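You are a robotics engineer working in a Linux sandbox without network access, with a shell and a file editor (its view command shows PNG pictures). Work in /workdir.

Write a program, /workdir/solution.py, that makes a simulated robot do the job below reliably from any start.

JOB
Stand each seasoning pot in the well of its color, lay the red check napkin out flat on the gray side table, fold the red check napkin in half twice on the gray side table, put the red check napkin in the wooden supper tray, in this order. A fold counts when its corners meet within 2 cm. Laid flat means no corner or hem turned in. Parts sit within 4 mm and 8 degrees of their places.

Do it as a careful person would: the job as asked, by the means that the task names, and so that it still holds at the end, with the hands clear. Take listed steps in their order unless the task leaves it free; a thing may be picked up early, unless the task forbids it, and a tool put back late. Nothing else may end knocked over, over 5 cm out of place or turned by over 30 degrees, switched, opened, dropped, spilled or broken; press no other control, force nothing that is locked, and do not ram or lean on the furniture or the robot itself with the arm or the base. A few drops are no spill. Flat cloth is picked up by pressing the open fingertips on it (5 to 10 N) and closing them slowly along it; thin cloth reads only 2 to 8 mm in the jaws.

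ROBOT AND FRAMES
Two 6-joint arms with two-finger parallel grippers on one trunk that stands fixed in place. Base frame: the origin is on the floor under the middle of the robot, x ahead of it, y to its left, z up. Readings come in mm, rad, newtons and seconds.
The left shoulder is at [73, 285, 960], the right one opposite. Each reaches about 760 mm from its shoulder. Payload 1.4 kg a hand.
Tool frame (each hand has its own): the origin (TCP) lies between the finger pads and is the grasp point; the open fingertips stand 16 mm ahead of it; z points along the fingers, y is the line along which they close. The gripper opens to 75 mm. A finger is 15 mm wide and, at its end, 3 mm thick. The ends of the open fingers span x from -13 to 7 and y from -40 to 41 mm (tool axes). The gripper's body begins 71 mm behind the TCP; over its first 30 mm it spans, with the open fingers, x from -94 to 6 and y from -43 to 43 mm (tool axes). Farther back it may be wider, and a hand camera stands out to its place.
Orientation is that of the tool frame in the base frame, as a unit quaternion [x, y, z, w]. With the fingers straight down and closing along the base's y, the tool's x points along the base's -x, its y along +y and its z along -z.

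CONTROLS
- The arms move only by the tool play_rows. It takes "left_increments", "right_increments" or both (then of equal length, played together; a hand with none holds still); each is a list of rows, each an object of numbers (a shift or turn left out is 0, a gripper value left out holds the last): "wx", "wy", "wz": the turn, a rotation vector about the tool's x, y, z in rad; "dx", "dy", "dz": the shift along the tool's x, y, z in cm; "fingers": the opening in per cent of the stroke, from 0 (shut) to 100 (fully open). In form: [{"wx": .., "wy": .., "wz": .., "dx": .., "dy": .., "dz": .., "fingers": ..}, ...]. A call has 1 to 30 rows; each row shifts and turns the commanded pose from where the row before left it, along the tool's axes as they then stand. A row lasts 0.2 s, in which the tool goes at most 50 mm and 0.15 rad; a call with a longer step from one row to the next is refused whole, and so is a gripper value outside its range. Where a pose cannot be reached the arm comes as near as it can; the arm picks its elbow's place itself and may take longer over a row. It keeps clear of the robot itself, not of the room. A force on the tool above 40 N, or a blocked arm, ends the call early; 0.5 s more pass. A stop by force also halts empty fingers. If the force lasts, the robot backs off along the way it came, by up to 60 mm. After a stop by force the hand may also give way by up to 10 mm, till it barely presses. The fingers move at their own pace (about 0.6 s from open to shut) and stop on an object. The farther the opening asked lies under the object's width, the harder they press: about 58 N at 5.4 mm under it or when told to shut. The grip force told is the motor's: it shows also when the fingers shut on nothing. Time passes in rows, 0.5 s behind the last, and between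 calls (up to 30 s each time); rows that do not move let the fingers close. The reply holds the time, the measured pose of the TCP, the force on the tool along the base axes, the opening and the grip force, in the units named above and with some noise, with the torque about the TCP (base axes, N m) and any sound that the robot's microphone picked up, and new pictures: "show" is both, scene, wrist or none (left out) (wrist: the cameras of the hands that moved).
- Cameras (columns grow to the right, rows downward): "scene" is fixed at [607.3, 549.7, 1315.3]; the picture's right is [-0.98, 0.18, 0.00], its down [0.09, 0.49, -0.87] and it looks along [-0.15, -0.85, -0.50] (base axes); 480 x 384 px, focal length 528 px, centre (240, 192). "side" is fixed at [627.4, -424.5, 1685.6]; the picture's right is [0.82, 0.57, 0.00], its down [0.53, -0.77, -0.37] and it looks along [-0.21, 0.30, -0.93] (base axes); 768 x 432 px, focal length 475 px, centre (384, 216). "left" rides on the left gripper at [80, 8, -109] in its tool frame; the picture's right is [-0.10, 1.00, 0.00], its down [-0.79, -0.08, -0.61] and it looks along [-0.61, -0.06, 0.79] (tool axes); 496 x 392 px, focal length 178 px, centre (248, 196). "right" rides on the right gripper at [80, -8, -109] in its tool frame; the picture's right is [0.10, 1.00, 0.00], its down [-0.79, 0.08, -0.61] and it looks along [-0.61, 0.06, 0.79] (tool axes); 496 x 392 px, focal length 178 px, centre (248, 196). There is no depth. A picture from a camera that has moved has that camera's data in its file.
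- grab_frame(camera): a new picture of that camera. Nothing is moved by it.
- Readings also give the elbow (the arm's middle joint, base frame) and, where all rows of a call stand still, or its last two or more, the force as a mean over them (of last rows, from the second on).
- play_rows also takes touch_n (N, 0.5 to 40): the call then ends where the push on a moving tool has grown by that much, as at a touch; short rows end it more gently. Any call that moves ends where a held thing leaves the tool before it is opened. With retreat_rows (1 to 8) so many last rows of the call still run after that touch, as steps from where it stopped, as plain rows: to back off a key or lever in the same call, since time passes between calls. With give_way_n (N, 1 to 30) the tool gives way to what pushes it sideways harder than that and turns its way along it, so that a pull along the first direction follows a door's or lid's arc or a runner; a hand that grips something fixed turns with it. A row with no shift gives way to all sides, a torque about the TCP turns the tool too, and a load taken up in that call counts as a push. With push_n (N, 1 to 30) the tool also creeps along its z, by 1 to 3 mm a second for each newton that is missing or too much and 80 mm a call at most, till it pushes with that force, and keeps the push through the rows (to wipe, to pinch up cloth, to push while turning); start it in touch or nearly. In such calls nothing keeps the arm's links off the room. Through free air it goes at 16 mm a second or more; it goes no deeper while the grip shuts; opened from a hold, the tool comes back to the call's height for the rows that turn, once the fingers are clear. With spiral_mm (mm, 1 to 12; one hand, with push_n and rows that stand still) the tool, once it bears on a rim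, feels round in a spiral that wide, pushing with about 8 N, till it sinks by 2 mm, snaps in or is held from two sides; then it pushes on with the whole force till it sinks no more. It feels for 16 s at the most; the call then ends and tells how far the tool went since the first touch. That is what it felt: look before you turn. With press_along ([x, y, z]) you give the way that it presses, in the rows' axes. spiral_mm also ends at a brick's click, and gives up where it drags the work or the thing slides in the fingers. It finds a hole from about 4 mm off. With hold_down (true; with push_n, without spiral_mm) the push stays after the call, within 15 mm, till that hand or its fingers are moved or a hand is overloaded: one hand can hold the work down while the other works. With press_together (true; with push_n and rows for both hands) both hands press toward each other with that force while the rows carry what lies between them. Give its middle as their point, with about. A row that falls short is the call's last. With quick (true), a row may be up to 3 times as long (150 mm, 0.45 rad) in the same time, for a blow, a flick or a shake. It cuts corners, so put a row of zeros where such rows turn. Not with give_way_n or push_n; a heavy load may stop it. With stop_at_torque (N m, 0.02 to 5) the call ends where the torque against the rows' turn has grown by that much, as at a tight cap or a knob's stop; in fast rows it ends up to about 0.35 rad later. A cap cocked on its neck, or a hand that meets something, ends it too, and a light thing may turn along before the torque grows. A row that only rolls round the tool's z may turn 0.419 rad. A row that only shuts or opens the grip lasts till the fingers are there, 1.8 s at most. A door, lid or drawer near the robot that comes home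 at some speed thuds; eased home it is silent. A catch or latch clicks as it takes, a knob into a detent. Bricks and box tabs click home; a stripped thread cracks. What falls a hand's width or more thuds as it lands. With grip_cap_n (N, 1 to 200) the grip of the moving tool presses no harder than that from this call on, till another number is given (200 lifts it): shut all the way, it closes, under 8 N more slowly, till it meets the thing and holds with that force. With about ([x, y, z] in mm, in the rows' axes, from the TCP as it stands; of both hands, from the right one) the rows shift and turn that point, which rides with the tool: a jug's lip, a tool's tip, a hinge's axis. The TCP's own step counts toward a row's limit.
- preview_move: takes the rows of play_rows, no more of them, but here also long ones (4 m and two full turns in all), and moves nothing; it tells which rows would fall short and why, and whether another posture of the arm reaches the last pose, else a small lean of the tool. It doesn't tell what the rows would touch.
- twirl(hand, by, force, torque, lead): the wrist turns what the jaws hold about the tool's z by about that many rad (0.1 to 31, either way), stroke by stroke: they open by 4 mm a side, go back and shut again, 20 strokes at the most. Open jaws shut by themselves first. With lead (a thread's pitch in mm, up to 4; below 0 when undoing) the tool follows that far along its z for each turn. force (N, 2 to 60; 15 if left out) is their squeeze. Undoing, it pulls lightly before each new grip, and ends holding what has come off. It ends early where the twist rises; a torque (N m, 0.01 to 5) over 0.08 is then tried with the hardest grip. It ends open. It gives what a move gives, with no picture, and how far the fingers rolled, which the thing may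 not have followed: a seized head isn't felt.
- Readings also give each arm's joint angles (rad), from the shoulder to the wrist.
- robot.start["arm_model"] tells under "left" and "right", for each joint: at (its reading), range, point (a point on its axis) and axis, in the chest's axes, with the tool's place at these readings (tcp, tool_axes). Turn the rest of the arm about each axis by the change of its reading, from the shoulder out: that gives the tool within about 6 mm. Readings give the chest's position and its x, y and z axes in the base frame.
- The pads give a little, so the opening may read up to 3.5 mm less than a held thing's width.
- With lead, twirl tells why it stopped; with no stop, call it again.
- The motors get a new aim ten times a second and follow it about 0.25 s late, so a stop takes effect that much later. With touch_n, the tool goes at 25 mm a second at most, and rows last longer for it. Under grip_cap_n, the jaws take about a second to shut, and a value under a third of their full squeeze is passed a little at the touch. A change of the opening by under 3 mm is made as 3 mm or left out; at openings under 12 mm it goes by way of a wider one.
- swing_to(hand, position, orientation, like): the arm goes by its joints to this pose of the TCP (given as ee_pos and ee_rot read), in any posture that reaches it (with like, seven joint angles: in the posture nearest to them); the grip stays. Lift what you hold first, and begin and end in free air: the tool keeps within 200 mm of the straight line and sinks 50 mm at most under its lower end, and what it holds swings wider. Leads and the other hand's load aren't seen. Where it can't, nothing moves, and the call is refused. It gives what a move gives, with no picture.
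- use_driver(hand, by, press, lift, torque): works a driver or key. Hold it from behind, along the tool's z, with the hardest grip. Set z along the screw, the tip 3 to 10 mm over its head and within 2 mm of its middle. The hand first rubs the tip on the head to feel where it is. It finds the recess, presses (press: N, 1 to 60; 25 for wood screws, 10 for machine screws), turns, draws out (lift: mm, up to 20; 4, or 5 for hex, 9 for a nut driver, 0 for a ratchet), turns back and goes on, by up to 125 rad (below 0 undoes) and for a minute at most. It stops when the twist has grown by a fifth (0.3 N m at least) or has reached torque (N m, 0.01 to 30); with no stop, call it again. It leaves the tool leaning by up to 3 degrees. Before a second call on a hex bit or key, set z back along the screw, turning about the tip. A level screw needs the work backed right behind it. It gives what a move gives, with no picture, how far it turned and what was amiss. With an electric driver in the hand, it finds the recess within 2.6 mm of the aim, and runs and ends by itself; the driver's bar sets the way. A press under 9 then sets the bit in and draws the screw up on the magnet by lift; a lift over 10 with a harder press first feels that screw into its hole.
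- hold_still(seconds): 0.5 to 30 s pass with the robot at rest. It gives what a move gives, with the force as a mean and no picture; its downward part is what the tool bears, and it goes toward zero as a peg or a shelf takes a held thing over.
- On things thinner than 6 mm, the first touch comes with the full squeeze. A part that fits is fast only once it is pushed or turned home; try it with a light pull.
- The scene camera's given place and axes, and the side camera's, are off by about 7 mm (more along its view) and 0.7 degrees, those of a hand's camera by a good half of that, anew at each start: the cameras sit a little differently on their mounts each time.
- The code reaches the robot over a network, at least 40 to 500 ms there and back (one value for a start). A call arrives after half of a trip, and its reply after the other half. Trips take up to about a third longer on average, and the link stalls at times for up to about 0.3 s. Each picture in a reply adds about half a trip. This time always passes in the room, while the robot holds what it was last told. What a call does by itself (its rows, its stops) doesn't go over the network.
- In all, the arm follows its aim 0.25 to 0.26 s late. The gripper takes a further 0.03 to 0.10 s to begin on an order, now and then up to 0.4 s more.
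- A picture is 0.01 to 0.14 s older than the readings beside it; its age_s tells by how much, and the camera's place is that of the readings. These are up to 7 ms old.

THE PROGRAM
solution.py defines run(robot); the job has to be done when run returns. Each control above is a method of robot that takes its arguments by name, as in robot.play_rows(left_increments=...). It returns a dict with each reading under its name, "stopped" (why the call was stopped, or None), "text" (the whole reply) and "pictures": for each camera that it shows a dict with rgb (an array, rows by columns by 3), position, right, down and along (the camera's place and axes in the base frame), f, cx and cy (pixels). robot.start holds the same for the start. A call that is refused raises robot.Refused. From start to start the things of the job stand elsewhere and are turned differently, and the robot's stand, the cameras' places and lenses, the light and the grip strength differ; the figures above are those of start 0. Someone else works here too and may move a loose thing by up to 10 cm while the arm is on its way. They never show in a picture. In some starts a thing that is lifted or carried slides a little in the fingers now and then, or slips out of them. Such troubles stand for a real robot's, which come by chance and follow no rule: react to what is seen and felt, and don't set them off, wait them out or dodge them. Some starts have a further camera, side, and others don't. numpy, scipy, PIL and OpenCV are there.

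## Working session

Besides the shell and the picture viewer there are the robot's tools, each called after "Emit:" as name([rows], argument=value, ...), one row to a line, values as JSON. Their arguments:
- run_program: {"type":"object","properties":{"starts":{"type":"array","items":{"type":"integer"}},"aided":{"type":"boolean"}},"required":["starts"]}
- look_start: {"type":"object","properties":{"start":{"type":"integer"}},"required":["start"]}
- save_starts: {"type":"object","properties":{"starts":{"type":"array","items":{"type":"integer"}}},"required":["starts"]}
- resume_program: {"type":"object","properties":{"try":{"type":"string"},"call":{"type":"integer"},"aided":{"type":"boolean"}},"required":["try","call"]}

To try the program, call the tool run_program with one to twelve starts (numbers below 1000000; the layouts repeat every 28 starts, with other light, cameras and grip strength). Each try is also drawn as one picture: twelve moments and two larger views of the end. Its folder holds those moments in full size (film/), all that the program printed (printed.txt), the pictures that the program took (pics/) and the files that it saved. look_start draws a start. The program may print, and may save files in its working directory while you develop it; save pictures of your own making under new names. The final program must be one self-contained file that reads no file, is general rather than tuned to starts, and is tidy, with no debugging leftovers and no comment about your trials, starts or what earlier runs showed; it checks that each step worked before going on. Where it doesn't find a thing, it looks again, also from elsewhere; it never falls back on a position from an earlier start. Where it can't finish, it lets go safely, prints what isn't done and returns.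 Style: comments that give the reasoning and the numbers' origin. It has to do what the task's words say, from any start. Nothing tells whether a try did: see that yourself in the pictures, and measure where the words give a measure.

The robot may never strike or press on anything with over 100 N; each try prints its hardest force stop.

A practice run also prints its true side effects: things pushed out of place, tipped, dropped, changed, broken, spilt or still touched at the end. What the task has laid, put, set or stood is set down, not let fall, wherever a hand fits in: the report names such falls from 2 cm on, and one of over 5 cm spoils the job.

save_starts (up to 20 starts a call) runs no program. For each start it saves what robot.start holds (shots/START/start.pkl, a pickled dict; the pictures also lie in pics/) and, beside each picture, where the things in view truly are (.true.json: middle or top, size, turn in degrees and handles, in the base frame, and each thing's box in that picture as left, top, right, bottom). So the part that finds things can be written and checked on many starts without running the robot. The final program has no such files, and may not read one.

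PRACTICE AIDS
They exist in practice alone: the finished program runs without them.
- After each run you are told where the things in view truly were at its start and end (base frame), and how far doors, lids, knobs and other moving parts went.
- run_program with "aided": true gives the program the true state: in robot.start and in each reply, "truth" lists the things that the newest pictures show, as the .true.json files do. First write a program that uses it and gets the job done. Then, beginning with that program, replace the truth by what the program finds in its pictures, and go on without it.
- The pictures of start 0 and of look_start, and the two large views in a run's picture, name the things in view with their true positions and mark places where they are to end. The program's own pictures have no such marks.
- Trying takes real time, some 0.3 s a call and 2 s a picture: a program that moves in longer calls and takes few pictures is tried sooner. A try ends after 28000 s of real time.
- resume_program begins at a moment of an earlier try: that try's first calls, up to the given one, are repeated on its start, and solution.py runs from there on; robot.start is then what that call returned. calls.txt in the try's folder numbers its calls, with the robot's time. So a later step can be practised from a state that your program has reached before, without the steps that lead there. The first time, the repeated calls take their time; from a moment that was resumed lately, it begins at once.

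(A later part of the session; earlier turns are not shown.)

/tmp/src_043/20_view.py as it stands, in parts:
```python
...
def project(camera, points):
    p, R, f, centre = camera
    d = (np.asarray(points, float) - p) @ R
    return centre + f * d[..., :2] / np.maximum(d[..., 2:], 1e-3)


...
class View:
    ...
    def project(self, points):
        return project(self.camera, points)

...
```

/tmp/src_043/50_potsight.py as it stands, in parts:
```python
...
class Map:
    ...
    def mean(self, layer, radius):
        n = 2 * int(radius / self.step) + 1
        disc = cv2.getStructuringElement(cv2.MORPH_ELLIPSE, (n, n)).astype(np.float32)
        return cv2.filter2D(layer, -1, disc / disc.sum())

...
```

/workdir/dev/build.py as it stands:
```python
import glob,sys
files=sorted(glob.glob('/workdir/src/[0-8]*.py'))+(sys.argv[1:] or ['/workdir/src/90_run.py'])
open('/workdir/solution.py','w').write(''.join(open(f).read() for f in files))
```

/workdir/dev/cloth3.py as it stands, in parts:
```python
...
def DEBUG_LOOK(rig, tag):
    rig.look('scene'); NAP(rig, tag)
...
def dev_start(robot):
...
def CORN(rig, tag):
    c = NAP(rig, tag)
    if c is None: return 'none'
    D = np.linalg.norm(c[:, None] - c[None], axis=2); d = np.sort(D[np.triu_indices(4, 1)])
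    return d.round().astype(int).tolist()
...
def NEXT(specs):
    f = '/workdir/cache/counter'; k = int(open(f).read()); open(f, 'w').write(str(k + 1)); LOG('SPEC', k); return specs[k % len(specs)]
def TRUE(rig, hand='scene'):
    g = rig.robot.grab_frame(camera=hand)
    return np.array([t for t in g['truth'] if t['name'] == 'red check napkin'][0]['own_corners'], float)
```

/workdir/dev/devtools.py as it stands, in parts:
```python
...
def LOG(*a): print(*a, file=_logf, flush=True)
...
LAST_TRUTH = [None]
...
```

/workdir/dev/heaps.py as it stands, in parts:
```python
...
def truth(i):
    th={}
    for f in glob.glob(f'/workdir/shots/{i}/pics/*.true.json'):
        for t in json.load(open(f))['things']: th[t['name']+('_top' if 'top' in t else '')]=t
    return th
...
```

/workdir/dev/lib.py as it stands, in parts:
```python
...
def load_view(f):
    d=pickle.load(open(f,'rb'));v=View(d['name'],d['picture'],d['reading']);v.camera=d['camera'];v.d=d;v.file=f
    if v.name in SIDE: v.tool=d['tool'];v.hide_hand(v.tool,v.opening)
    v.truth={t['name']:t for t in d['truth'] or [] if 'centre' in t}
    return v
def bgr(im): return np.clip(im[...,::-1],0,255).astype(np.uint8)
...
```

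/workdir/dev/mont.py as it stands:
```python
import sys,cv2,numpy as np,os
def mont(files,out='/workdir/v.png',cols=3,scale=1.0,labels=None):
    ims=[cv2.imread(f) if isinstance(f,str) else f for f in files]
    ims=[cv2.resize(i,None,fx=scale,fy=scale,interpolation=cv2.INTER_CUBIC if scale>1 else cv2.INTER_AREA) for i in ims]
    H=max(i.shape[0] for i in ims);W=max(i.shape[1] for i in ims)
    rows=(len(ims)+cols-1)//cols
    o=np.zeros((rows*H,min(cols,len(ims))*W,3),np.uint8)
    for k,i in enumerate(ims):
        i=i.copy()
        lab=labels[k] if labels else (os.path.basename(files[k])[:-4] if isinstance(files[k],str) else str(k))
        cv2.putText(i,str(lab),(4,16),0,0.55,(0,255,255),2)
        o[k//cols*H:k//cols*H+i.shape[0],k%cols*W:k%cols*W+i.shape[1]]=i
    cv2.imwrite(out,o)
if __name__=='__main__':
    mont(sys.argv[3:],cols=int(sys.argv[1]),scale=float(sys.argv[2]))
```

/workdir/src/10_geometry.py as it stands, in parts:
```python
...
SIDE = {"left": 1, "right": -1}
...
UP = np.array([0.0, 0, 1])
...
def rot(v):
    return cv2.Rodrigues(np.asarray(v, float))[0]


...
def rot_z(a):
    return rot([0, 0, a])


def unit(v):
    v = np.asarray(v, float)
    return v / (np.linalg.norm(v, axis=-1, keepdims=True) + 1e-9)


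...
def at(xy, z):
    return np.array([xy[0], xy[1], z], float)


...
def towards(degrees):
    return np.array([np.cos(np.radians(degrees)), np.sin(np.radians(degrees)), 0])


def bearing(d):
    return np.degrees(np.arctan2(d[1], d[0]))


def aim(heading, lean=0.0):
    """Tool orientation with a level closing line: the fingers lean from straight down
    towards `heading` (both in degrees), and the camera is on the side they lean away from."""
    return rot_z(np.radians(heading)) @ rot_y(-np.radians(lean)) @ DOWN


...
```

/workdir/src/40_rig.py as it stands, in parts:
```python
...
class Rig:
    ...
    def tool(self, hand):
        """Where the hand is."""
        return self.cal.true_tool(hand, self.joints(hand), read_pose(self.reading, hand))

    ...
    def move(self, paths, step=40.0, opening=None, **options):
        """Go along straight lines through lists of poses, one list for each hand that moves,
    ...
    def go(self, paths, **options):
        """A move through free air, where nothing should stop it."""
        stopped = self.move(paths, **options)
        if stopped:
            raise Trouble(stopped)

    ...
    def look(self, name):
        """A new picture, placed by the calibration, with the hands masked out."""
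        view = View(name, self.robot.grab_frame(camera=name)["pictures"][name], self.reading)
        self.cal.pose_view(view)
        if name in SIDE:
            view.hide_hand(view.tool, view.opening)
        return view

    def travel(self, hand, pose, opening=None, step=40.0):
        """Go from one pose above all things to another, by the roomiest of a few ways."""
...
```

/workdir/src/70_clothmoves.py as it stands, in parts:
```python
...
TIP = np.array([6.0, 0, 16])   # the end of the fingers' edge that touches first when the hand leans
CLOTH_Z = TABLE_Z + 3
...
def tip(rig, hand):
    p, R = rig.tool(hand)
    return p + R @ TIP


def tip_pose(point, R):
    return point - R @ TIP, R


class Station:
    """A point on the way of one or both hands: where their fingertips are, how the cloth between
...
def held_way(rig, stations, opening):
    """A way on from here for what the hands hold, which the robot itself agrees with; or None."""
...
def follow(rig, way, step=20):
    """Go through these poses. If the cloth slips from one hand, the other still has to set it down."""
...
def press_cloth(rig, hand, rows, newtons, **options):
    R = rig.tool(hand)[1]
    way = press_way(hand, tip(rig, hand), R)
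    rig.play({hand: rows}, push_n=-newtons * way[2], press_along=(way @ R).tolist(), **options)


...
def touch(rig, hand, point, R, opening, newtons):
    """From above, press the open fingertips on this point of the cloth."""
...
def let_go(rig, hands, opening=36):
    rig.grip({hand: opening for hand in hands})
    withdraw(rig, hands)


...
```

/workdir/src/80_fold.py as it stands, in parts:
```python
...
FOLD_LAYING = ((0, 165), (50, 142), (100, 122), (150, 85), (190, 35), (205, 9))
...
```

```bash
cd /workdir; d=$(ls -d runs/* | tail -1); echo $d; cut -c1-230 $d/log.txt
```

```text
runs/050_start14
CLOTH
along [ 0.9 -0.5  0. ] [-0.5 -0.9  0. ]
   pressed right [-60.  344.5] (63, 12) [-0.2 -0.5 -2.8] tilts [-0.1] [-0.02, 0.08, 0.0]
TRIAL 35 6 1 24.6 press [0. 0. 0. 0.] close [-11.7 -12.1  17.4  14.3] open [  7.2   9.  -11.6 -10.7]
   pressed right [-60.  344.5] (63, 12) [ 0.3 -0.7 -3.4] tilts [0.] [-0.12, -0.06, 0.02]
TRIAL 35 10 2 24.3 press [0. 0. 0. 0.] close [-7.6 -8.5 15.6 14.7] open [ 11.2  11.6 -12.1 -10.3]
   pressed right [-60.  344.5] (63, 12) [ 0.2 -0.5 -4.1] tilts [-0.1] [-0.01, 0.16, 0.02]
TRIAL 35 15 3 25.8 press [0.  0.  0.9 0. ] close [-13.9 -13.4  14.7  13.4] open [12.5 13.  -8.9 -7.6]
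   pressed right [-60.  344.5] (63, 12) [ 0.9 -1.1 -5.2] tilts [-0.2] [-0.02, 0.3, 0.0]
TRIAL 35 22 4 25.8 press [0.  0.  0.  0.9] close [-9.4 -9.9 17.4 15.2] open [ 6.7  6.7 -9.8 -8.5]
   pressed right [-60.  344.5] (63, 12) [ 0.3 -0.9 -6.2] tilts [-0.2] [-0.04, 0.35, 0.0]
   STOP ['right'] stopped in row 3 (right hand): the held thing left the tool; the commanded pose is now the 486.5
TRIAL 35 30 5 26.4 press [0.  0.  1.3 0.9] close [-10.8 -10.8  18.3  17. ] open [ 7.6  7.6 -8.9 -8.5]
   pressed right [-105.   255.2] (63, 12) [ 0.4  0.1 -3.9] tilts [-0.3  0. ] [-0.06, -0.08, 0.01]
TRIAL 135 6 6 25.8 press [ 0.5  1.3 -0.9  0. ] close [ 3.2  2.3 -6.2 -4. ] open [ 0.   0.  -0.5 -1.4]
   pressed right [-105.   255.2] (63, 12) [ 0.4 -0.3 -4.2] tilts [-0.1] [-0.05, 0.04, 0.01]
TRIAL 135 10 7 25.5 press [0. 0. 0. 0.] close [ 1.8  0.5 -4.  -2.7] open [ 0.4  1.3  0.9 -0. ]
   pressed right [-105.   255.2] (63, 12) [ 0.3 -0.7 -4.6] tilts [-0.] [-0.1, 0.0, 0.0]
TRIAL 135 15 8 26.4 press [0. 0. 0. 0.] close [ 0.9  0.  -4.  -2.2] open [ 0.9  1.8 -0.  -0. ]
   pressed right [-105.   255.2] (63, 12) [-0.5 -1.4 -5.8] tilts [0.2] [-0.16, -0.13, 0.0]
   STOP ['right'] stopped in row 2 (right hand): the held thing left the tool; the commanded pose is now the 542.8
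TRIAL 135 22 9 31.5 press [0.  0.  0.5 0. ] close [ 0.   0.  -0.4  0. ] open [ 0.9  0.   0.4 -0. ]
NAP  view 13 [[99, 326, 741], [77, 326, 742], [-144, 424, 742], [-146, 417, 741]] 0.45 766.0 sides [261, 22, 242, 7] t 568.7 real 332 call 0
```

```bash
cd /workdir; echo 0 > cache/counter; cat > dev/e25.py <<'E'
CAL_RUN = '042'
def run(robot):
    rig = dev_start(robot); hand = 'right'
    opening, newtons, depth = NEXT([(44, 7, 50), (62, 8, 50), (72, 10, 35)])
    c = TRUE(rig); along = unit(at(c[1] - c[2], 0)); inw = np.cross(along, UP)
    p = at(c.mean(0), CLOTH_Z) + depth * inw
    R = aim(bearing(along) + 90, 12)
    rig.travel(hand, tip_pose(p + 50 * UP, R), opening=opening)
    c0 = TRUE(rig)
    def rec(tag):
        rig.look(hand); c1 = np.array([t for t in LAST_TRUTH[0] if t['name'] == 'red check napkin'][0]['own_corners'], float)
        LOG('  ', tag, 'w', rig.opening(hand), (c1 - c0) @ along, 'z', round(tip(rig, hand)[2], 1))
    touch(rig, hand, p, R, opening, newtons); rec('pressed')
    for a, b in ((opening, 26), (26, 13), (13, 0)):
        press_cloth(rig, hand, [{"fingers": f / .75} for f in np.linspace(a, b, 2 + (a - b) // 12)[1:]], newtons); rec(b)
    rig.move({hand: [tip_pose(tip(rig, hand) + 8 * UP, R)]}, step=10); rec('lift8')
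    rig.move({hand: [tip_pose(p + 50 * UP, R)]}, step=10); rec('lift50')
    rig.move({hand: [tip_pose(p + 172 * UP, R)]}, step=15); DEBUG_LOOK(rig, 'hang')
    lead = bearing(along) + 180
    way = held_way(rig, [Station({hand: p + (s - 135) * towards(lead) + z * UP}, rot(np.radians(min(i / 3, 1) * 40) * np.cross(UP, towards(lead))) @ rot_z(np.radians(lead + 90)), 3) for i, (s, z) in enumerate(FOLD_LAYING)], 44)
    follow(rig, way, step=15); let_go(rig, [hand], 16); DEBUG_LOOK(rig, 'laid'); print(CORN(rig, 'end'))
E
python3 dev/build.py dev/devtools.py dev/cloth3.py dev/e25.py
```

```text
(no output)
```

Emit:
resume_program(try="049_start14", call=259, aided=true)

```text
start 14: the program ran to its end; ended at 448 s after 27 calls; force stops 0; side effects: none; picture: runs/051_start14/film.png
truly, at the start (base frame, mm): white seasoning pot middle [334.0, -475.0, 768.0], turned -69.0 degrees; black seasoning pot middle [338.0, -347.0, 768.0], turned -173.0 degrees; red seasoning pot middle [334.0, -549.0, 768.0], turned 158.0 degrees; green seasoning pot middle [379.0, -143.0, 768.0], turned 14.0 degrees; red check napkin middle [581.0, -80.0, 759.0], its own corners [[501.0, -68.0, 741.0], [528.0, -169.0, 741.0], [662.0, -115.0, 741.0], [571.0, 34.0, 765.0]], 28% lying open; gray side table top [485.0, 15.0, 740.0], turned -90.0 degrees; wooden supper tray top [557.0, -430.0, 745.0], turned -90.0 degrees; piston ring middle [420.0, 120.0, 744.0], turned -90.0 degrees; roll of ground lamb middle [510.0, 117.0, 777.0], turned -90.0 degrees; hand wheel middle [347.0, 235.0, 747.0], turned -90.0 degrees; piston middle [425.0, 205.0, 757.0], turned -90.0 degrees; wooden supper tray middle [530.0, -430.0, 752.0], turned -90.0 degrees; small ceramic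 coaster middle [510.0, 117.0, 743.0], turned 0.0 degrees; stuffer barrel middle [510.0, 199.0, 782.0], turned -90.0 degrees; stuffing nozzle middle [350.0, 332.0, 750.0], turned 0.0 degrees; stuffer base middle [473.0, 335.0, 820.0], turned -90.0 degrees
truly, at the end (base frame, mm): white seasoning pot middle [419.0, -350.0, 774.0], turned -9.0 degrees; black seasoning pot middle [420.0, -403.0, 774.0], turned -173.0 degrees; red seasoning pot middle [418.0, -458.0, 774.0], turned -127.0 degrees; green seasoning pot middle [420.0, -511.0, 774.0], turned 14.0 degrees; red check napkin middle [447.0, -110.0, 749.0], its own corners [[563.0, -86.0, 741.0], [550.0, -85.0, 742.0], [489.0, -43.0, 741.0], [485.0, -113.0, 742.0]], 29% lying open; gray side table top [485.0, 15.0, 740.0], turned -90.0 degrees; wooden supper tray top [557.0, -430.0, 745.0], turned -90.0 degrees; piston ring middle [420.0, 120.0, 744.0], turned -90.0 degrees; roll of ground lamb middle [510.0, 117.0, 777.0], turned -90.0 degrees; small ceramic coaster middle [510.0, 117.0, 743.0], turned 0.0 degrees; stuffing nozzle middle [350.0, 332.0, 750.0], turned 0.0 degrees; spindle middle [355.0, 440.0, 784.0], turned 0.0 degrees; piston middle [425.0, 205.0, 757.0], turned -90.0 degrees; stuffer barrel middle [510.0, 199.0, 782.0], turned -90.0 degrees; hand wheel middle [347.0, 235.0, 747.0], turned -90.0 degrees; spindle holder middle [355.0, 440.0, 755.0], turned -90.0 degrees
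[13, 70, 71, 74, 83, 86]
```

Emit:
resume_program(try="049_start14", call=259, aided=true)

```text
start 14: the program ran to its end; ended at 448 s after 26 calls; force stops 0; side effects: none; picture: runs/052_start14/film.png
truly, at the start (base frame, mm): white seasoning pot middle [334.0, -475.0, 768.0], turned -69.0 degrees; black seasoning pot middle [338.0, -347.0, 768.0], turned -173.0 degrees; red seasoning pot middle [334.0, -549.0, 768.0], turned 158.0 degrees; green seasoning pot middle [379.0, -143.0, 768.0], turned 14.0 degrees; red check napkin middle [581.0, -80.0, 759.0], its own corners [[501.0, -68.0, 741.0], [528.0, -169.0, 741.0], [662.0, -115.0, 741.0], [571.0, 34.0, 765.0]], 28% lying open; gray side table top [485.0, 15.0, 740.0], turned -90.0 degrees; wooden supper tray top [557.0, -430.0, 745.0], turned -90.0 degrees; piston ring middle [420.0, 120.0, 744.0], turned -90.0 degrees; roll of ground lamb middle [510.0, 117.0, 777.0], turned -90.0 degrees; hand wheel middle [347.0, 235.0, 747.0], turned -90.0 degrees; piston middle [425.0, 205.0, 757.0], turned -90.0 degrees; wooden supper tray middle [530.0, -430.0, 752.0], turned -90.0 degrees; small ceramic coaster middle [510.0, 117.0, 743.0], turned 0.0 degrees; stuffer barrel middle [510.0, 199.0, 782.0], turned -90.0 degrees; stuffing nozzle middle [350.0, 332.0, 750.0], turned 0.0 degrees; stuffer base middle [473.0, 335.0, 820.0], turned -90.0 degrees
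truly, at the end (base frame, mm): white seasoning pot middle [419.0, -350.0, 774.0], turned -9.0 degrees; black seasoning pot middle [420.0, -403.0, 774.0], turned -173.0 degrees; red seasoning pot middle [418.0, -458.0, 774.0], turned -127.0 degrees; green seasoning pot middle [420.0, -511.0, 774.0], turned 14.0 degrees; red check napkin middle [446.0, -109.0, 749.0], its own corners [[543.0, -82.0, 742.0], [513.0, -92.0, 744.0], [510.0, -52.0, 741.0], [533.0, -86.0, 741.0]], 26% lying open; gray side table top [485.0, 15.0, 740.0], turned -90.0 degrees; wooden supper tray top [557.0, -430.0, 745.0], turned -90.0 degrees; piston ring middle [420.0, 120.0, 744.0], turned -90.0 degrees; roll of ground lamb middle [510.0, 117.0, 777.0], turned -90.0 degrees; small ceramic coaster middle [510.0, 117.0, 743.0], turned 0.0 degrees; stuffing nozzle middle [350.0, 332.0, 750.0], turned 0.0 degrees; piston middle [425.0, 205.0, 757.0], turned -90.0 degrees; spindle middle [355.0, 440.0, 784.0], turned 0.0 degrees; stuffer barrel middle [510.0, 199.0, 782.0], turned -90.0 degrees; hand wheel middle [347.0, 235.0, 747.0], turned -90.0 degrees; spindle holder middle [355.0, 440.0, 755.0], turned -90.0 degrees
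[11, 21, 32, 40, 41, 45]
```

```bash
cd /workdir; for d in $(ls -d runs/* | tail -2); do echo $d; cut -c1-200 $d/log.txt; done
cat > dev/cu.py <<'E'
# cu.py RUNS : all views, hand views cropped round the fingers
from lib import *
ims=[];labels=[];cols=0
for r in sys.argv[1].split(','):
  for d in sorted(glob.glob(f'/workdir/runs/{r}*')):
    fs=sorted(glob.glob(d+'/views/*.pkl'))
    if len(sys.argv)>2: fs=[f for f in fs if re.search(sys.argv[2],f.split('/')[-1])]
    cols=max(cols,len(fs))
    for f in fs:
        v=load_view(f);im=bgr(v.image*1.25)
        if v.name in SIDE:
            c=v.project(v.tool[0]+v.tool[1]@TIP).astype(int);im=np.pad(im,((100,100),(100,100),(0,0)))[c[1]+30:c[1]+170,c[0]+30:c[0]+170]
        else:
            c=v.project(np.array(v.truth['red check napkin']['centre'],float)).astype(int).clip(0,[im.shape[1]-1,im.shape[0]-1]);im=np.pad(im,((100,100),(100,100),(0,0)))[c[1]+30:c[1]+170,c[0]+30:c[0]+170]
        ims.append(cv2.resize(im,(220,220),interpolation=cv2.INTER_CUBIC));labels.append(f.split('/')[-1][:3])
mont(ims,cols=min(cols,8),labels=labels)
E
cd dev; python3 cu.py 051,052
```

```text
runs/051_start14
CLOTH
SPEC 0
   pressed right [-62.5 327.8] (63, 12) [-0.4 -0.7 -3.3] tilts [-0.3 -0.1] [-0.06, 0.01, -0.06]
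   pressed w 44.1 [0. 0. 0. 0.] z 739.7
   26 w 24.3 [-6.7 -7.6  8.5  7.1] z 739.6
   13 w 11.4 [-9.8 -9.8 17.4 13.8] z 740.0
   0 w 1.8 [-9.8 -9.8 25.5 19.7] z 739.4
   lift8 w 1.8 [-9.8 -9.8 25.  18.3] z 742.2
   lift50 w 1.8 [-22.4 -22.4  37.1  32.2] z 785.9
NAP hang view 7 [[-47, 384, 771], [-47, 377, 793], [-47, 388, 811], [-76, 320, 795]] 0.11 937.0 sides [74, 23, 21, 76] t 437.3 real 43 call 0
NAP laid view 8 [[31, 348, 741], [18, 349, 742], [-43, 391, 741], [-47, 321, 742]] 0.29 773.0 sides [83, 13, 74, 70] t 447.3 real 69 call 0
NAP end view 8 [[31, 348, 741], [18, 349, 742], [-43, 391, 741], [-47, 321, 742]] 0.29 773.0 sides [83, 13, 74, 70] t 447.3 real 69 call 0
runs/052_start14
CLOTH
SPEC 1
   pressed right [-62.5 327.8] (63, 12) [-0.7 -0.3 -3.1] tilts [-0.2] [-0.04, 0.09, -0.02]
   pressed w 62.1 [0. 0. 0. 0.] z 739.9
   26 w 25.8 [-18.8 -19.7  21.   17.9] z 739.6
   13 w 11.7 [-17.9 -18.4  31.7  21.9] z 739.6
   0 w 2.4 [-18.8 -18.4  31.7  19.6] z 739.9
   lift8 w 2.4 [-21.  -21.9  25.9  14.3] z 743.7
   lift50 w 2.4 [-41.2 -40.7  38.9  23.2] z 785.6
NAP hang view 7 [[-30, 371, 783], [-43, 354, 800], [-38, 384, 804], [-39, 366, 786]] 0.11 935.0 sides [11, 27, 31, 25] t 437.9 real 50 call 0
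NAP laid view 8 [[11, 352, 742], [-19, 342, 744], [-22, 382, 741], [1, 348, 741]] 0.26 773.0 sides [11, 32, 40, 41] t 447.9 real 74 call 0
NAP end view 8 [[11, 352, 742], [-19, 342, 744], [-22, 382, 741], [1, 348, 741]] 0.26 773.0 sides [11, 32, 40, 41] t 447.9 real 74 call 0
```

View /workdir/v.png

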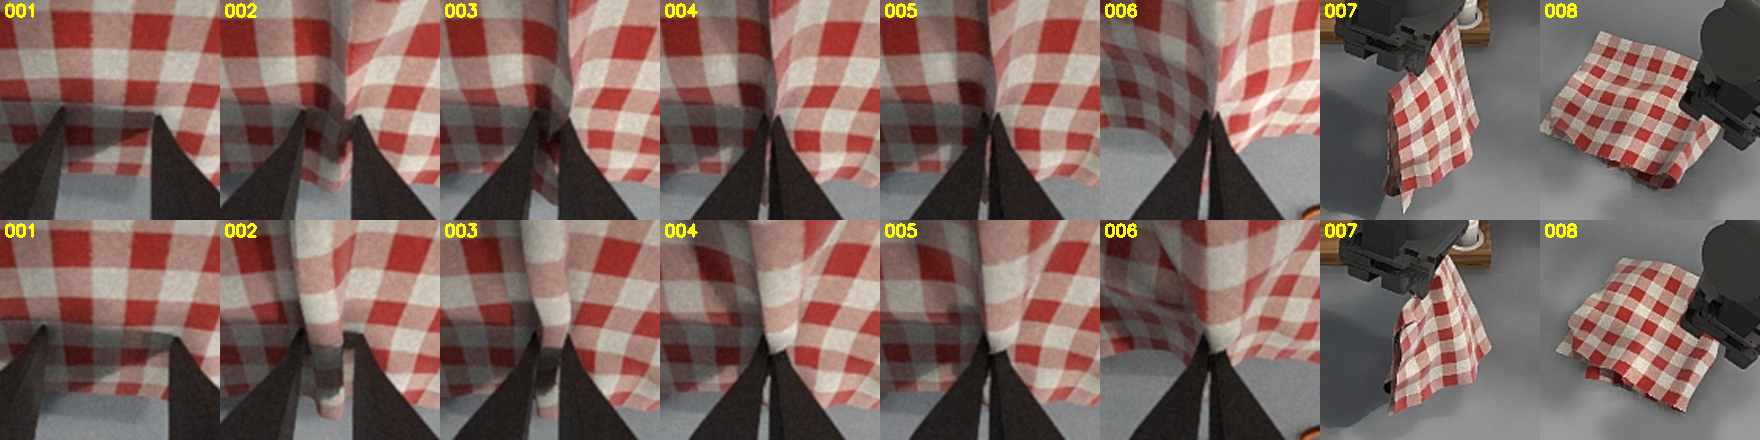

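```bash
cd /workdir/dev; cat > t35.py <<'E'
from lib import *
ims=[]
for f in ['051_start14/views/002_right','051_start14/views/006_right','052_start14/views/002_right','052_start14/views/006_right']:
    v=load_view('/workdir/runs/'+f+'.pkl');im=bgr(v.image*1.25)
    ims.append(cv2.resize(im[90:340,90:400],None,fx=2.6,fy=2.6,interpolation=cv2.INTER_CUBIC))
cv2.imwrite('/workdir/v.png',np.vstack([np.hstack(ims[:2]),np.hstack(ims[2:])]))
E
python3 t35.py
```

```text
(no output)
```

View /workdir/v.png

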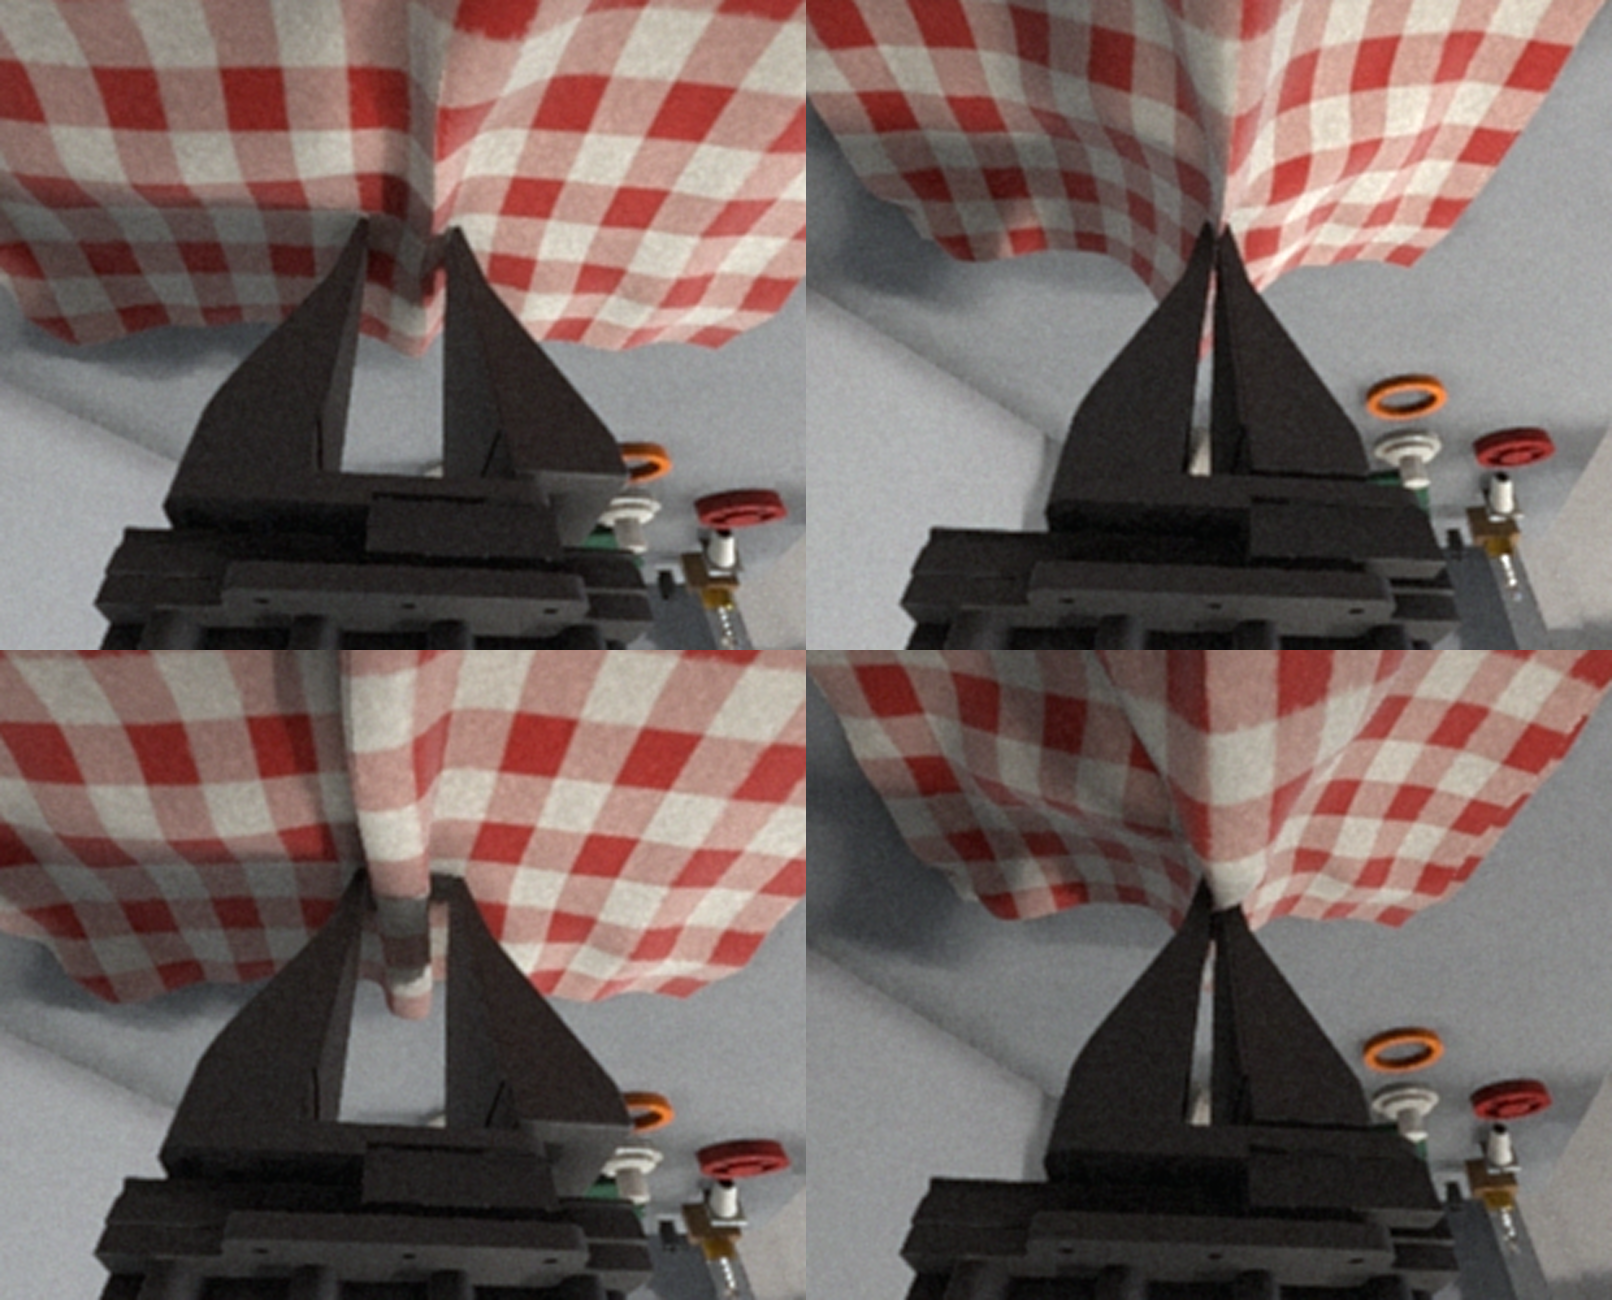

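```bash
cd /workdir; awk '$2>=398 && $2<=406' runs/045_start14/calls.txt; echo 0 > cache/counter; cat > dev/e26.py <<'E'
CAL_RUN = '042'
def run(robot):
    rig = dev_start(robot); hand = 'right'
    d, newtons, inset, tilt, fixed = NEXT([(26, 8, 60, 35, 1), (15, 8, 60, 35, 1), (36, 8, 60, 35, 0)])
    opening = d + 14
    c = TRUE(rig); a, b = (c[0] + c[1]) / 2, (c[2] + c[3]) / 2     # a is taken to b
    along = unit(at(b - a, 0)); inw = np.cross(UP, along)
    p = at(a, CLOTH_Z) + inset * inw + (d - opening / 2) * along + [3, 0, 0]
    R = aim(bearing(along) - 90, 12)
    rig.travel(hand, tip_pose(p + 50 * UP, R), opening=opening)
    def rec(tag):
        rig.look(hand); c1 = np.array([t for t in LAST_TRUTH[0] if t['name'] == 'red check napkin'][0]['own_corners'], float)
        LOG('  ', tag, 'w', rig.opening(hand), (c1 - c)[:2].round().tolist(), tip(rig, hand) - p)
    touch(rig, hand, p, R, opening, newtons); rec('pressed')
    s = np.sign(R[:, 1] @ along)
    for u, v in ((opening, d - 10), (d - 10, 0)):
        n = 1 + (u - v) // 10
        press_cloth(rig, hand, [{"fingers": f / .75, 'dy': fixed * s * (u - v) / n / 20} for f in np.linspace(u, v, n + 1)[1:]], newtons); rec(v)
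    p = at(tip(rig, hand), CLOTH_Z)
    rig.move({hand: [tip_pose(p + 8 * UP, R)]}, step=10)
    rig.move({hand: [tip_pose(p + 45 * UP + 10 * along, R)]}, step=10); rec('lift')
    end = at(b, CLOTH_Z) + inset * inw - d * along + [3, 0, 0]; L = np.linalg.norm(end - p)
    def pose(t, z, k): return tip_pose(p + t * (end - p) + z * UP, rot(np.radians(k * tilt) * np.cross(UP, along)) @ R)
    rig.go({hand: [pose(.18, 85, 0), pose(.35, 108, 0), pose(.5, 112, .3)]}, step=15); DEBUG_LOOK(rig, 'mid')
    rig.go({hand: [pose(.65, 100, .6), pose(.82, 65, 1), pose(.95, 28, 1), pose(1, 8, 1)]}, step=15); DEBUG_LOOK(rig, 'low'); rig.look(hand)
    let_go(rig, [hand], 24); rig.look(hand); DEBUG_LOOK(rig, 'laid'); print(CORN(rig, 'end'))
E
python3 dev/build.py dev/devtools.py dev/cloth3.py dev/e26.py
```

```text
247 398.1 s play_rows
248 398.3 s grab_frame
249 399.6 s play_rows
250 399.8 s grab_frame
251 402.5 s play_rows
```

```bash
cd /workdir; sed -i 's|a, b = (c\[0\] + c\[1\]) / 2, (c\[2\] + c\[3\]) / 2|b, a = (c[0] + c[1]) / 2, (c[2] + c[3]) / 2|; s|inw = np.cross(UP, along)|inw = np.cross(along, UP)|; s|aim(bearing(along) - 90, 12)|aim(bearing(along) + 90, 12)|; s|rec(tag):\n||; s|(c1 - c)\[:2\]|(c1 - c)[2:]|' dev/e26.py; python3 dev/build.py dev/devtools.py dev/cloth3.py dev/e26.py
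```

```text
(no output)
```

Emit:
resume_program(try="045_start14", call=251, aided=true)

```text
start 14: the program ran to its end; ended at 431 s after 26 calls; force stops 0; side effects: none; picture: runs/053_start14/film.png
truly, at the start (base frame, mm): white seasoning pot middle [334.0, -475.0, 768.0], turned -69.0 degrees; black seasoning pot middle [338.0, -347.0, 768.0], turned -173.0 degrees; red seasoning pot middle [334.0, -549.0, 768.0], turned 158.0 degrees; green seasoning pot middle [379.0, -143.0, 768.0], turned 14.0 degrees; red check napkin middle [581.0, -80.0, 759.0], its own corners [[501.0, -68.0, 741.0], [528.0, -169.0, 741.0], [662.0, -115.0, 741.0], [571.0, 34.0, 765.0]], 28% lying open; gray side table top [485.0, 15.0, 740.0], turned -90.0 degrees; wooden supper tray top [557.0, -430.0, 745.0], turned -90.0 degrees; piston ring middle [420.0, 120.0, 744.0], turned -90.0 degrees; roll of ground lamb middle [510.0, 117.0, 777.0], turned -90.0 degrees; hand wheel middle [347.0, 235.0, 747.0], turned -90.0 degrees; piston middle [425.0, 205.0, 757.0], turned -90.0 degrees; wooden supper tray middle [530.0, -430.0, 752.0], turned -90.0 degrees; small ceramic coaster middle [510.0, 117.0, 743.0], turned 0.0 degrees; stuffer barrel middle [510.0, 199.0, 782.0], turned -90.0 degrees; stuffing nozzle middle [350.0, 332.0, 750.0], turned 0.0 degrees; stuffer base middle [473.0, 335.0, 820.0], turned -90.0 degrees
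truly, at the end (base frame, mm): white seasoning pot middle [419.0, -350.0, 774.0], turned -9.0 degrees; black seasoning pot middle [420.0, -403.0, 774.0], turned -173.0 degrees; red seasoning pot middle [418.0, -458.0, 774.0], turned -127.0 degrees; green seasoning pot middle [420.0, -511.0, 774.0], turned 14.0 degrees; red check napkin middle [390.0, -187.0, 745.0], its own corners [[455.0, -258.0, 741.0], [450.0, -253.0, 742.0], [458.0, -256.0, 757.0], [407.0, -179.0, 743.0]], 26% lying open; gray side table top [485.0, 15.0, 740.0], turned -90.0 degrees; wooden supper tray top [557.0, -430.0, 745.0], turned -90.0 degrees; wooden supper tray middle [530.0, -430.0, 752.0], turned -90.0 degrees; stuffing nozzle middle [350.0, 332.0, 750.0], turned 0.0 degrees; spindle middle [355.0, 440.0, 784.0], turned 0.0 degrees; hand wheel middle [347.0, 235.0, 747.0], turned -90.0 degrees; spindle holder middle [355.0, 440.0, 755.0], turned -90.0 degrees; brass nut middle [333.0, 507.0, 747.0], turned 0.0 degrees; piston middle [425.0, 205.0, 757.0], turned -90.0 degrees; stuffer base middle [473.0, 335.0, 820.0], turned -90.0 degrees; post sleeve middle [390.0, 520.0, 752.0], turned -90.0 degrees
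[7, 16, 17, 86, 92, 93]
```

Emit:
resume_program(try="045_start14", call=251, aided=true)

```text
start 14: the program ran to its end; ended at 431 s after 25 calls; force stops 0; side effects: none; picture: runs/054_start14/film.png
truly, at the start (base frame, mm): white seasoning pot middle [334.0, -475.0, 768.0], turned -69.0 degrees; black seasoning pot middle [338.0, -347.0, 768.0], turned -173.0 degrees; red seasoning pot middle [334.0, -549.0, 768.0], turned 158.0 degrees; green seasoning pot middle [379.0, -143.0, 768.0], turned 14.0 degrees; red check napkin middle [581.0, -80.0, 759.0], its own corners [[501.0, -68.0, 741.0], [528.0, -169.0, 741.0], [662.0, -115.0, 741.0], [571.0, 34.0, 765.0]], 28% lying open; gray side table top [485.0, 15.0, 740.0], turned -90.0 degrees; wooden supper tray top [557.0, -430.0, 745.0], turned -90.0 degrees; piston ring middle [420.0, 120.0, 744.0], turned -90.0 degrees; roll of ground lamb middle [510.0, 117.0, 777.0], turned -90.0 degrees; hand wheel middle [347.0, 235.0, 747.0], turned -90.0 degrees; piston middle [425.0, 205.0, 757.0], turned -90.0 degrees; wooden supper tray middle [530.0, -430.0, 752.0], turned -90.0 degrees; small ceramic coaster middle [510.0, 117.0, 743.0], turned 0.0 degrees; stuffer barrel middle [510.0, 199.0, 782.0], turned -90.0 degrees; stuffing nozzle middle [350.0, 332.0, 750.0], turned 0.0 degrees; stuffer base middle [473.0, 335.0, 820.0], turned -90.0 degrees
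truly, at the end (base frame, mm): white seasoning pot middle [419.0, -350.0, 774.0], turned -9.0 degrees; black seasoning pot middle [420.0, -403.0, 774.0], turned -173.0 degrees; red seasoning pot middle [418.0, -458.0, 774.0], turned -127.0 degrees; green seasoning pot middle [420.0, -511.0, 774.0], turned 14.0 degrees; red check napkin middle [394.0, -165.0, 745.0], its own corners [[458.0, -262.0, 741.0], [453.0, -255.0, 742.0], [437.0, -241.0, 747.0], [485.0, -53.0, 741.0]], 34% lying open; gray side table top [485.0, 15.0, 740.0], turned -90.0 degrees; wooden supper tray top [557.0, -430.0, 745.0], turned -90.0 degrees; wooden supper tray middle [530.0, -430.0, 752.0], turned -90.0 degrees; stuffing nozzle middle [350.0, 332.0, 750.0], turned 0.0 degrees; spindle middle [355.0, 440.0, 784.0], turned 0.0 degrees; hand wheel middle [347.0, 235.0, 747.0], turned -90.0 degrees; spindle holder middle [355.0, 440.0, 755.0], turned -90.0 degrees; brass nut middle [333.0, 507.0, 747.0], turned 0.0 degrees; piston middle [425.0, 205.0, 757.0], turned -90.0 degrees; stuffer base middle [473.0, 335.0, 820.0], turned -90.0 degrees; post sleeve middle [390.0, 520.0, 752.0], turned -90.0 degrees
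[9, 22, 30, 194, 205, 211]
```

```bash
cd /workdir; for d in $(ls -d runs/* | tail -2); do echo $d; cut -c1-200 $d/log.txt; done; cd dev; sed -i 's/min(cols,8)/min(cols,9)/; s/(220,220)/(205,205)/' cu.py; python3 cu.py 053,054
```

```text
runs/053_start14
CLOTH
SPEC 0
   pressed right [-131.8  452.3] (0, 12) [-0.2  0.1 -3.1] tilts [ 0.6 -0.2] [-0.14, 0.08, -0.02]
   pressed w 39.9 [[0.0, 0.0, 0.0], [0.0, 0.0, 0.0]] [-0.2  0.1 -3.1]
   16 w 16.2 [[-5.0, 3.0, 8.0], [0.0, 1.0, 0.0]] [ 0.5 -7.5 -3. ]
   0 w 1.8 [[-23.0, -11.0, 26.0], [-10.0, 0.0, 21.0]] [  1.3 -11.5  -2.6]
   lift w 1.8 [[-13.0, -26.0, 57.0], [-27.0, -4.0, 0.0]] [ -1.  -16.2  37.7]
NAP mid view 5 [[-77, 176, 741], [-82, 184, 742], [-81, 318, 874], [-128, 345, 808]] 0.3 879.0 sides [189, 9, 188, 85] t 423.6 real 120 call 0
NAP low view 6 [[-77, 176, 741], [-82, 183, 742], [-85, 190, 776], [-124, 255, 743]] 0.26 776.0 sides [92, 9, 35, 83] t 427.3 real 131 call 0
NAP laid view 9 [[-77, 176, 741], [-82, 181, 742], [-74, 178, 757], [-125, 255, 743]] 0.26 773.0 sides [92, 7, 17, 93] t 430.6 real 139 call 0
NAP end view 9 [[-77, 176, 741], [-82, 181, 742], [-74, 178, 757], [-125, 255, 743]] 0.26 773.0 sides [92, 7, 17, 93] t 430.6 real 139 call 0
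runs/054_start14
CLOTH
SPEC 1
   pressed right [-131.8  457.8] (0, 12) [-0.5  0.8 -2.8] tilts [0.3 0. ] [-0.16, 0.06, -0.03]
   pressed w 29.1 [[0.0, 0.0, 1.0], [0.0, 0.0, 0.0]] [-0.5  0.8 -2.8]
   5 w 4.8 [[-1.0, 2.0, -1.0], [0.0, 1.0, 0.0]] [ 1.6 -4.9 -2.7]
   0 w 0.6 [[-5.0, 2.0, -3.0], [-1.0, 0.0, 0.0]] [ 1.9 -5.2 -2.6]
   lift w 0.6 [[-13.0, 2.0, 7.0], [-2.0, 1.0, 0.0]] [ -1.6 -16.7  37.5]
NAP mid view 5 [[-74, 172, 741], [-79, 180, 742], [-86, 345, 828], [-85, 459, 750]] 0.4 865.0 sides [287, 9, 186, 138] t 422.8 real 35 call 0
NAP low view 6 [[-74, 172, 741], [-79, 179, 742], [-95, 193, 747], [-48, 382, 741]] 0.34 773.0 sides [212, 9, 22, 195] t 426.7 real 44 call 0
NAP laid view 9 [[-74, 172, 741], [-79, 179, 742], [-95, 193, 747], [-47, 381, 741]] 0.34 771.0 sides [211, 9, 22, 194] t 430.0 real 51 call 0
NAP end view 9 [[-74, 172, 741], [-79, 179, 742], [-95, 193, 747], [-47, 381, 741]] 0.34 771.0 sides [211, 9, 22, 194] t 430.0 real 51 call 0
```

View /workdir/v.png

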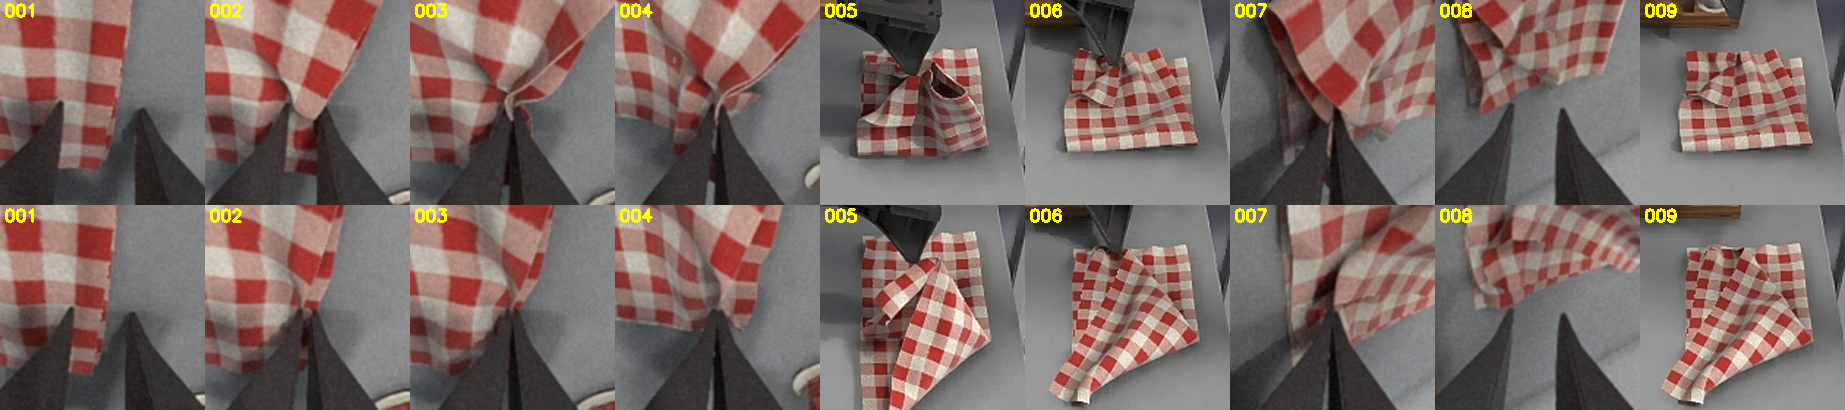

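```bash
cd /workdir; echo 0 > cache/counter; sed -i 's|NEXT(\[.*\])|NEXT([(28, 8, 14, 35, 1), (34, 8, 28, 35, 1)])|' dev/e26.py; python3 dev/build.py dev/devtools.py dev/cloth3.py dev/e26.py
```

```text
(no output)
```

Emit:
resume_program(try="045_start14", call=251, aided=true)

```text
start 14: the program ran to its end; ended at 431 s after 26 calls; force stops 0; side effects: none; picture: runs/055_start14/film.png
truly, at the start (base frame, mm): white seasoning pot middle [334.0, -475.0, 768.0], turned -69.0 degrees; black seasoning pot middle [338.0, -347.0, 768.0], turned -173.0 degrees; red seasoning pot middle [334.0, -549.0, 768.0], turned 158.0 degrees; green seasoning pot middle [379.0, -143.0, 768.0], turned 14.0 degrees; red check napkin middle [581.0, -80.0, 759.0], its own corners [[501.0, -68.0, 741.0], [528.0, -169.0, 741.0], [662.0, -115.0, 741.0], [571.0, 34.0, 765.0]], 28% lying open; gray side table top [485.0, 15.0, 740.0], turned -90.0 degrees; wooden supper tray top [557.0, -430.0, 745.0], turned -90.0 degrees; piston ring middle [420.0, 120.0, 744.0], turned -90.0 degrees; roll of ground lamb middle [510.0, 117.0, 777.0], turned -90.0 degrees; hand wheel middle [347.0, 235.0, 747.0], turned -90.0 degrees; piston middle [425.0, 205.0, 757.0], turned -90.0 degrees; wooden supper tray middle [530.0, -430.0, 752.0], turned -90.0 degrees; small ceramic coaster middle [510.0, 117.0, 743.0], turned 0.0 degrees; stuffer barrel middle [510.0, 199.0, 782.0], turned -90.0 degrees; stuffing nozzle middle [350.0, 332.0, 750.0], turned 0.0 degrees; stuffer base middle [473.0, 335.0, 820.0], turned -90.0 degrees
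truly, at the end (base frame, mm): white seasoning pot middle [419.0, -350.0, 774.0], turned -9.0 degrees; black seasoning pot middle [420.0, -403.0, 774.0], turned -173.0 degrees; red seasoning pot middle [418.0, -458.0, 774.0], turned -127.0 degrees; green seasoning pot middle [420.0, -511.0, 774.0], turned 14.0 degrees; red check napkin middle [397.0, -179.0, 747.0], its own corners [[459.0, -262.0, 741.0], [455.0, -259.0, 742.0], [456.0, -239.0, 754.0], [447.0, -226.0, 758.0]], 27% lying open; gray side table top [485.0, 15.0, 740.0], turned -90.0 degrees; wooden supper tray top [557.0, -430.0, 745.0], turned -90.0 degrees; wooden supper tray middle [530.0, -430.0, 752.0], turned -90.0 degrees; stuffing nozzle middle [350.0, 332.0, 750.0], turned 0.0 degrees; spindle middle [355.0, 440.0, 784.0], turned 0.0 degrees; hand wheel middle [347.0, 235.0, 747.0], turned -90.0 degrees; spindle holder middle [355.0, 440.0, 755.0], turned -90.0 degrees; brass nut middle [333.0, 507.0, 747.0], turned 0.0 degrees; piston middle [425.0, 205.0, 757.0], turned -90.0 degrees; stuffer base middle [473.0, 335.0, 820.0], turned -90.0 degrees; post sleeve middle [390.0, 520.0, 752.0], turned -90.0 degrees
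[5, 16, 23, 27, 38, 42]
```

Emit:
resume_program(try="045_start14", call=251, aided=true)

```text
start 14: the program ran to its end; ended at 431 s after 25 calls; force stops 0; side effects: none; picture: runs/056_start14/film.png
truly, at the start (base frame, mm): white seasoning pot middle [334.0, -475.0, 768.0], turned -69.0 degrees; black seasoning pot middle [338.0, -347.0, 768.0], turned -173.0 degrees; red seasoning pot middle [334.0, -549.0, 768.0], turned 158.0 degrees; green seasoning pot middle [379.0, -143.0, 768.0], turned 14.0 degrees; red check napkin middle [581.0, -80.0, 759.0], its own corners [[501.0, -68.0, 741.0], [528.0, -169.0, 741.0], [662.0, -115.0, 741.0], [571.0, 34.0, 765.0]], 28% lying open; gray side table top [485.0, 15.0, 740.0], turned -90.0 degrees; wooden supper tray top [557.0, -430.0, 745.0], turned -90.0 degrees; piston ring middle [420.0, 120.0, 744.0], turned -90.0 degrees; roll of ground lamb middle [510.0, 117.0, 777.0], turned -90.0 degrees; hand wheel middle [347.0, 235.0, 747.0], turned -90.0 degrees; piston middle [425.0, 205.0, 757.0], turned -90.0 degrees; wooden supper tray middle [530.0, -430.0, 752.0], turned -90.0 degrees; small ceramic coaster middle [510.0, 117.0, 743.0], turned 0.0 degrees; stuffer barrel middle [510.0, 199.0, 782.0], turned -90.0 degrees; stuffing nozzle middle [350.0, 332.0, 750.0], turned 0.0 degrees; stuffer base middle [473.0, 335.0, 820.0], turned -90.0 degrees
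truly, at the end (base frame, mm): white seasoning pot middle [419.0, -350.0, 774.0], turned -9.0 degrees; black seasoning pot middle [420.0, -403.0, 774.0], turned -173.0 degrees; red seasoning pot middle [418.0, -458.0, 774.0], turned -127.0 degrees; green seasoning pot middle [420.0, -511.0, 774.0], turned 14.0 degrees; red check napkin middle [394.0, -183.0, 744.0], its own corners [[460.0, -259.0, 741.0], [453.0, -258.0, 742.0], [464.0, -238.0, 759.0], [455.0, -229.0, 754.0]], 25% lying open; gray side table top [485.0, 15.0, 740.0], turned -90.0 degrees; wooden supper tray top [557.0, -430.0, 745.0], turned -90.0 degrees; wooden supper tray middle [530.0, -430.0, 752.0], turned -90.0 degrees; stuffing nozzle middle [350.0, 332.0, 750.0], turned 0.0 degrees; spindle middle [355.0, 440.0, 784.0], turned 0.0 degrees; hand wheel middle [347.0, 235.0, 747.0], turned -90.0 degrees; spindle holder middle [355.0, 440.0, 755.0], turned -90.0 degrees; brass nut middle [333.0, 507.0, 747.0], turned 0.0 degrees; piston middle [425.0, 205.0, 757.0], turned -90.0 degrees; stuffer base middle [473.0, 335.0, 820.0], turned -90.0 degrees; post sleeve middle [390.0, 520.0, 752.0], turned -90.0 degrees
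[7, 14, 28, 28, 31, 33]
```

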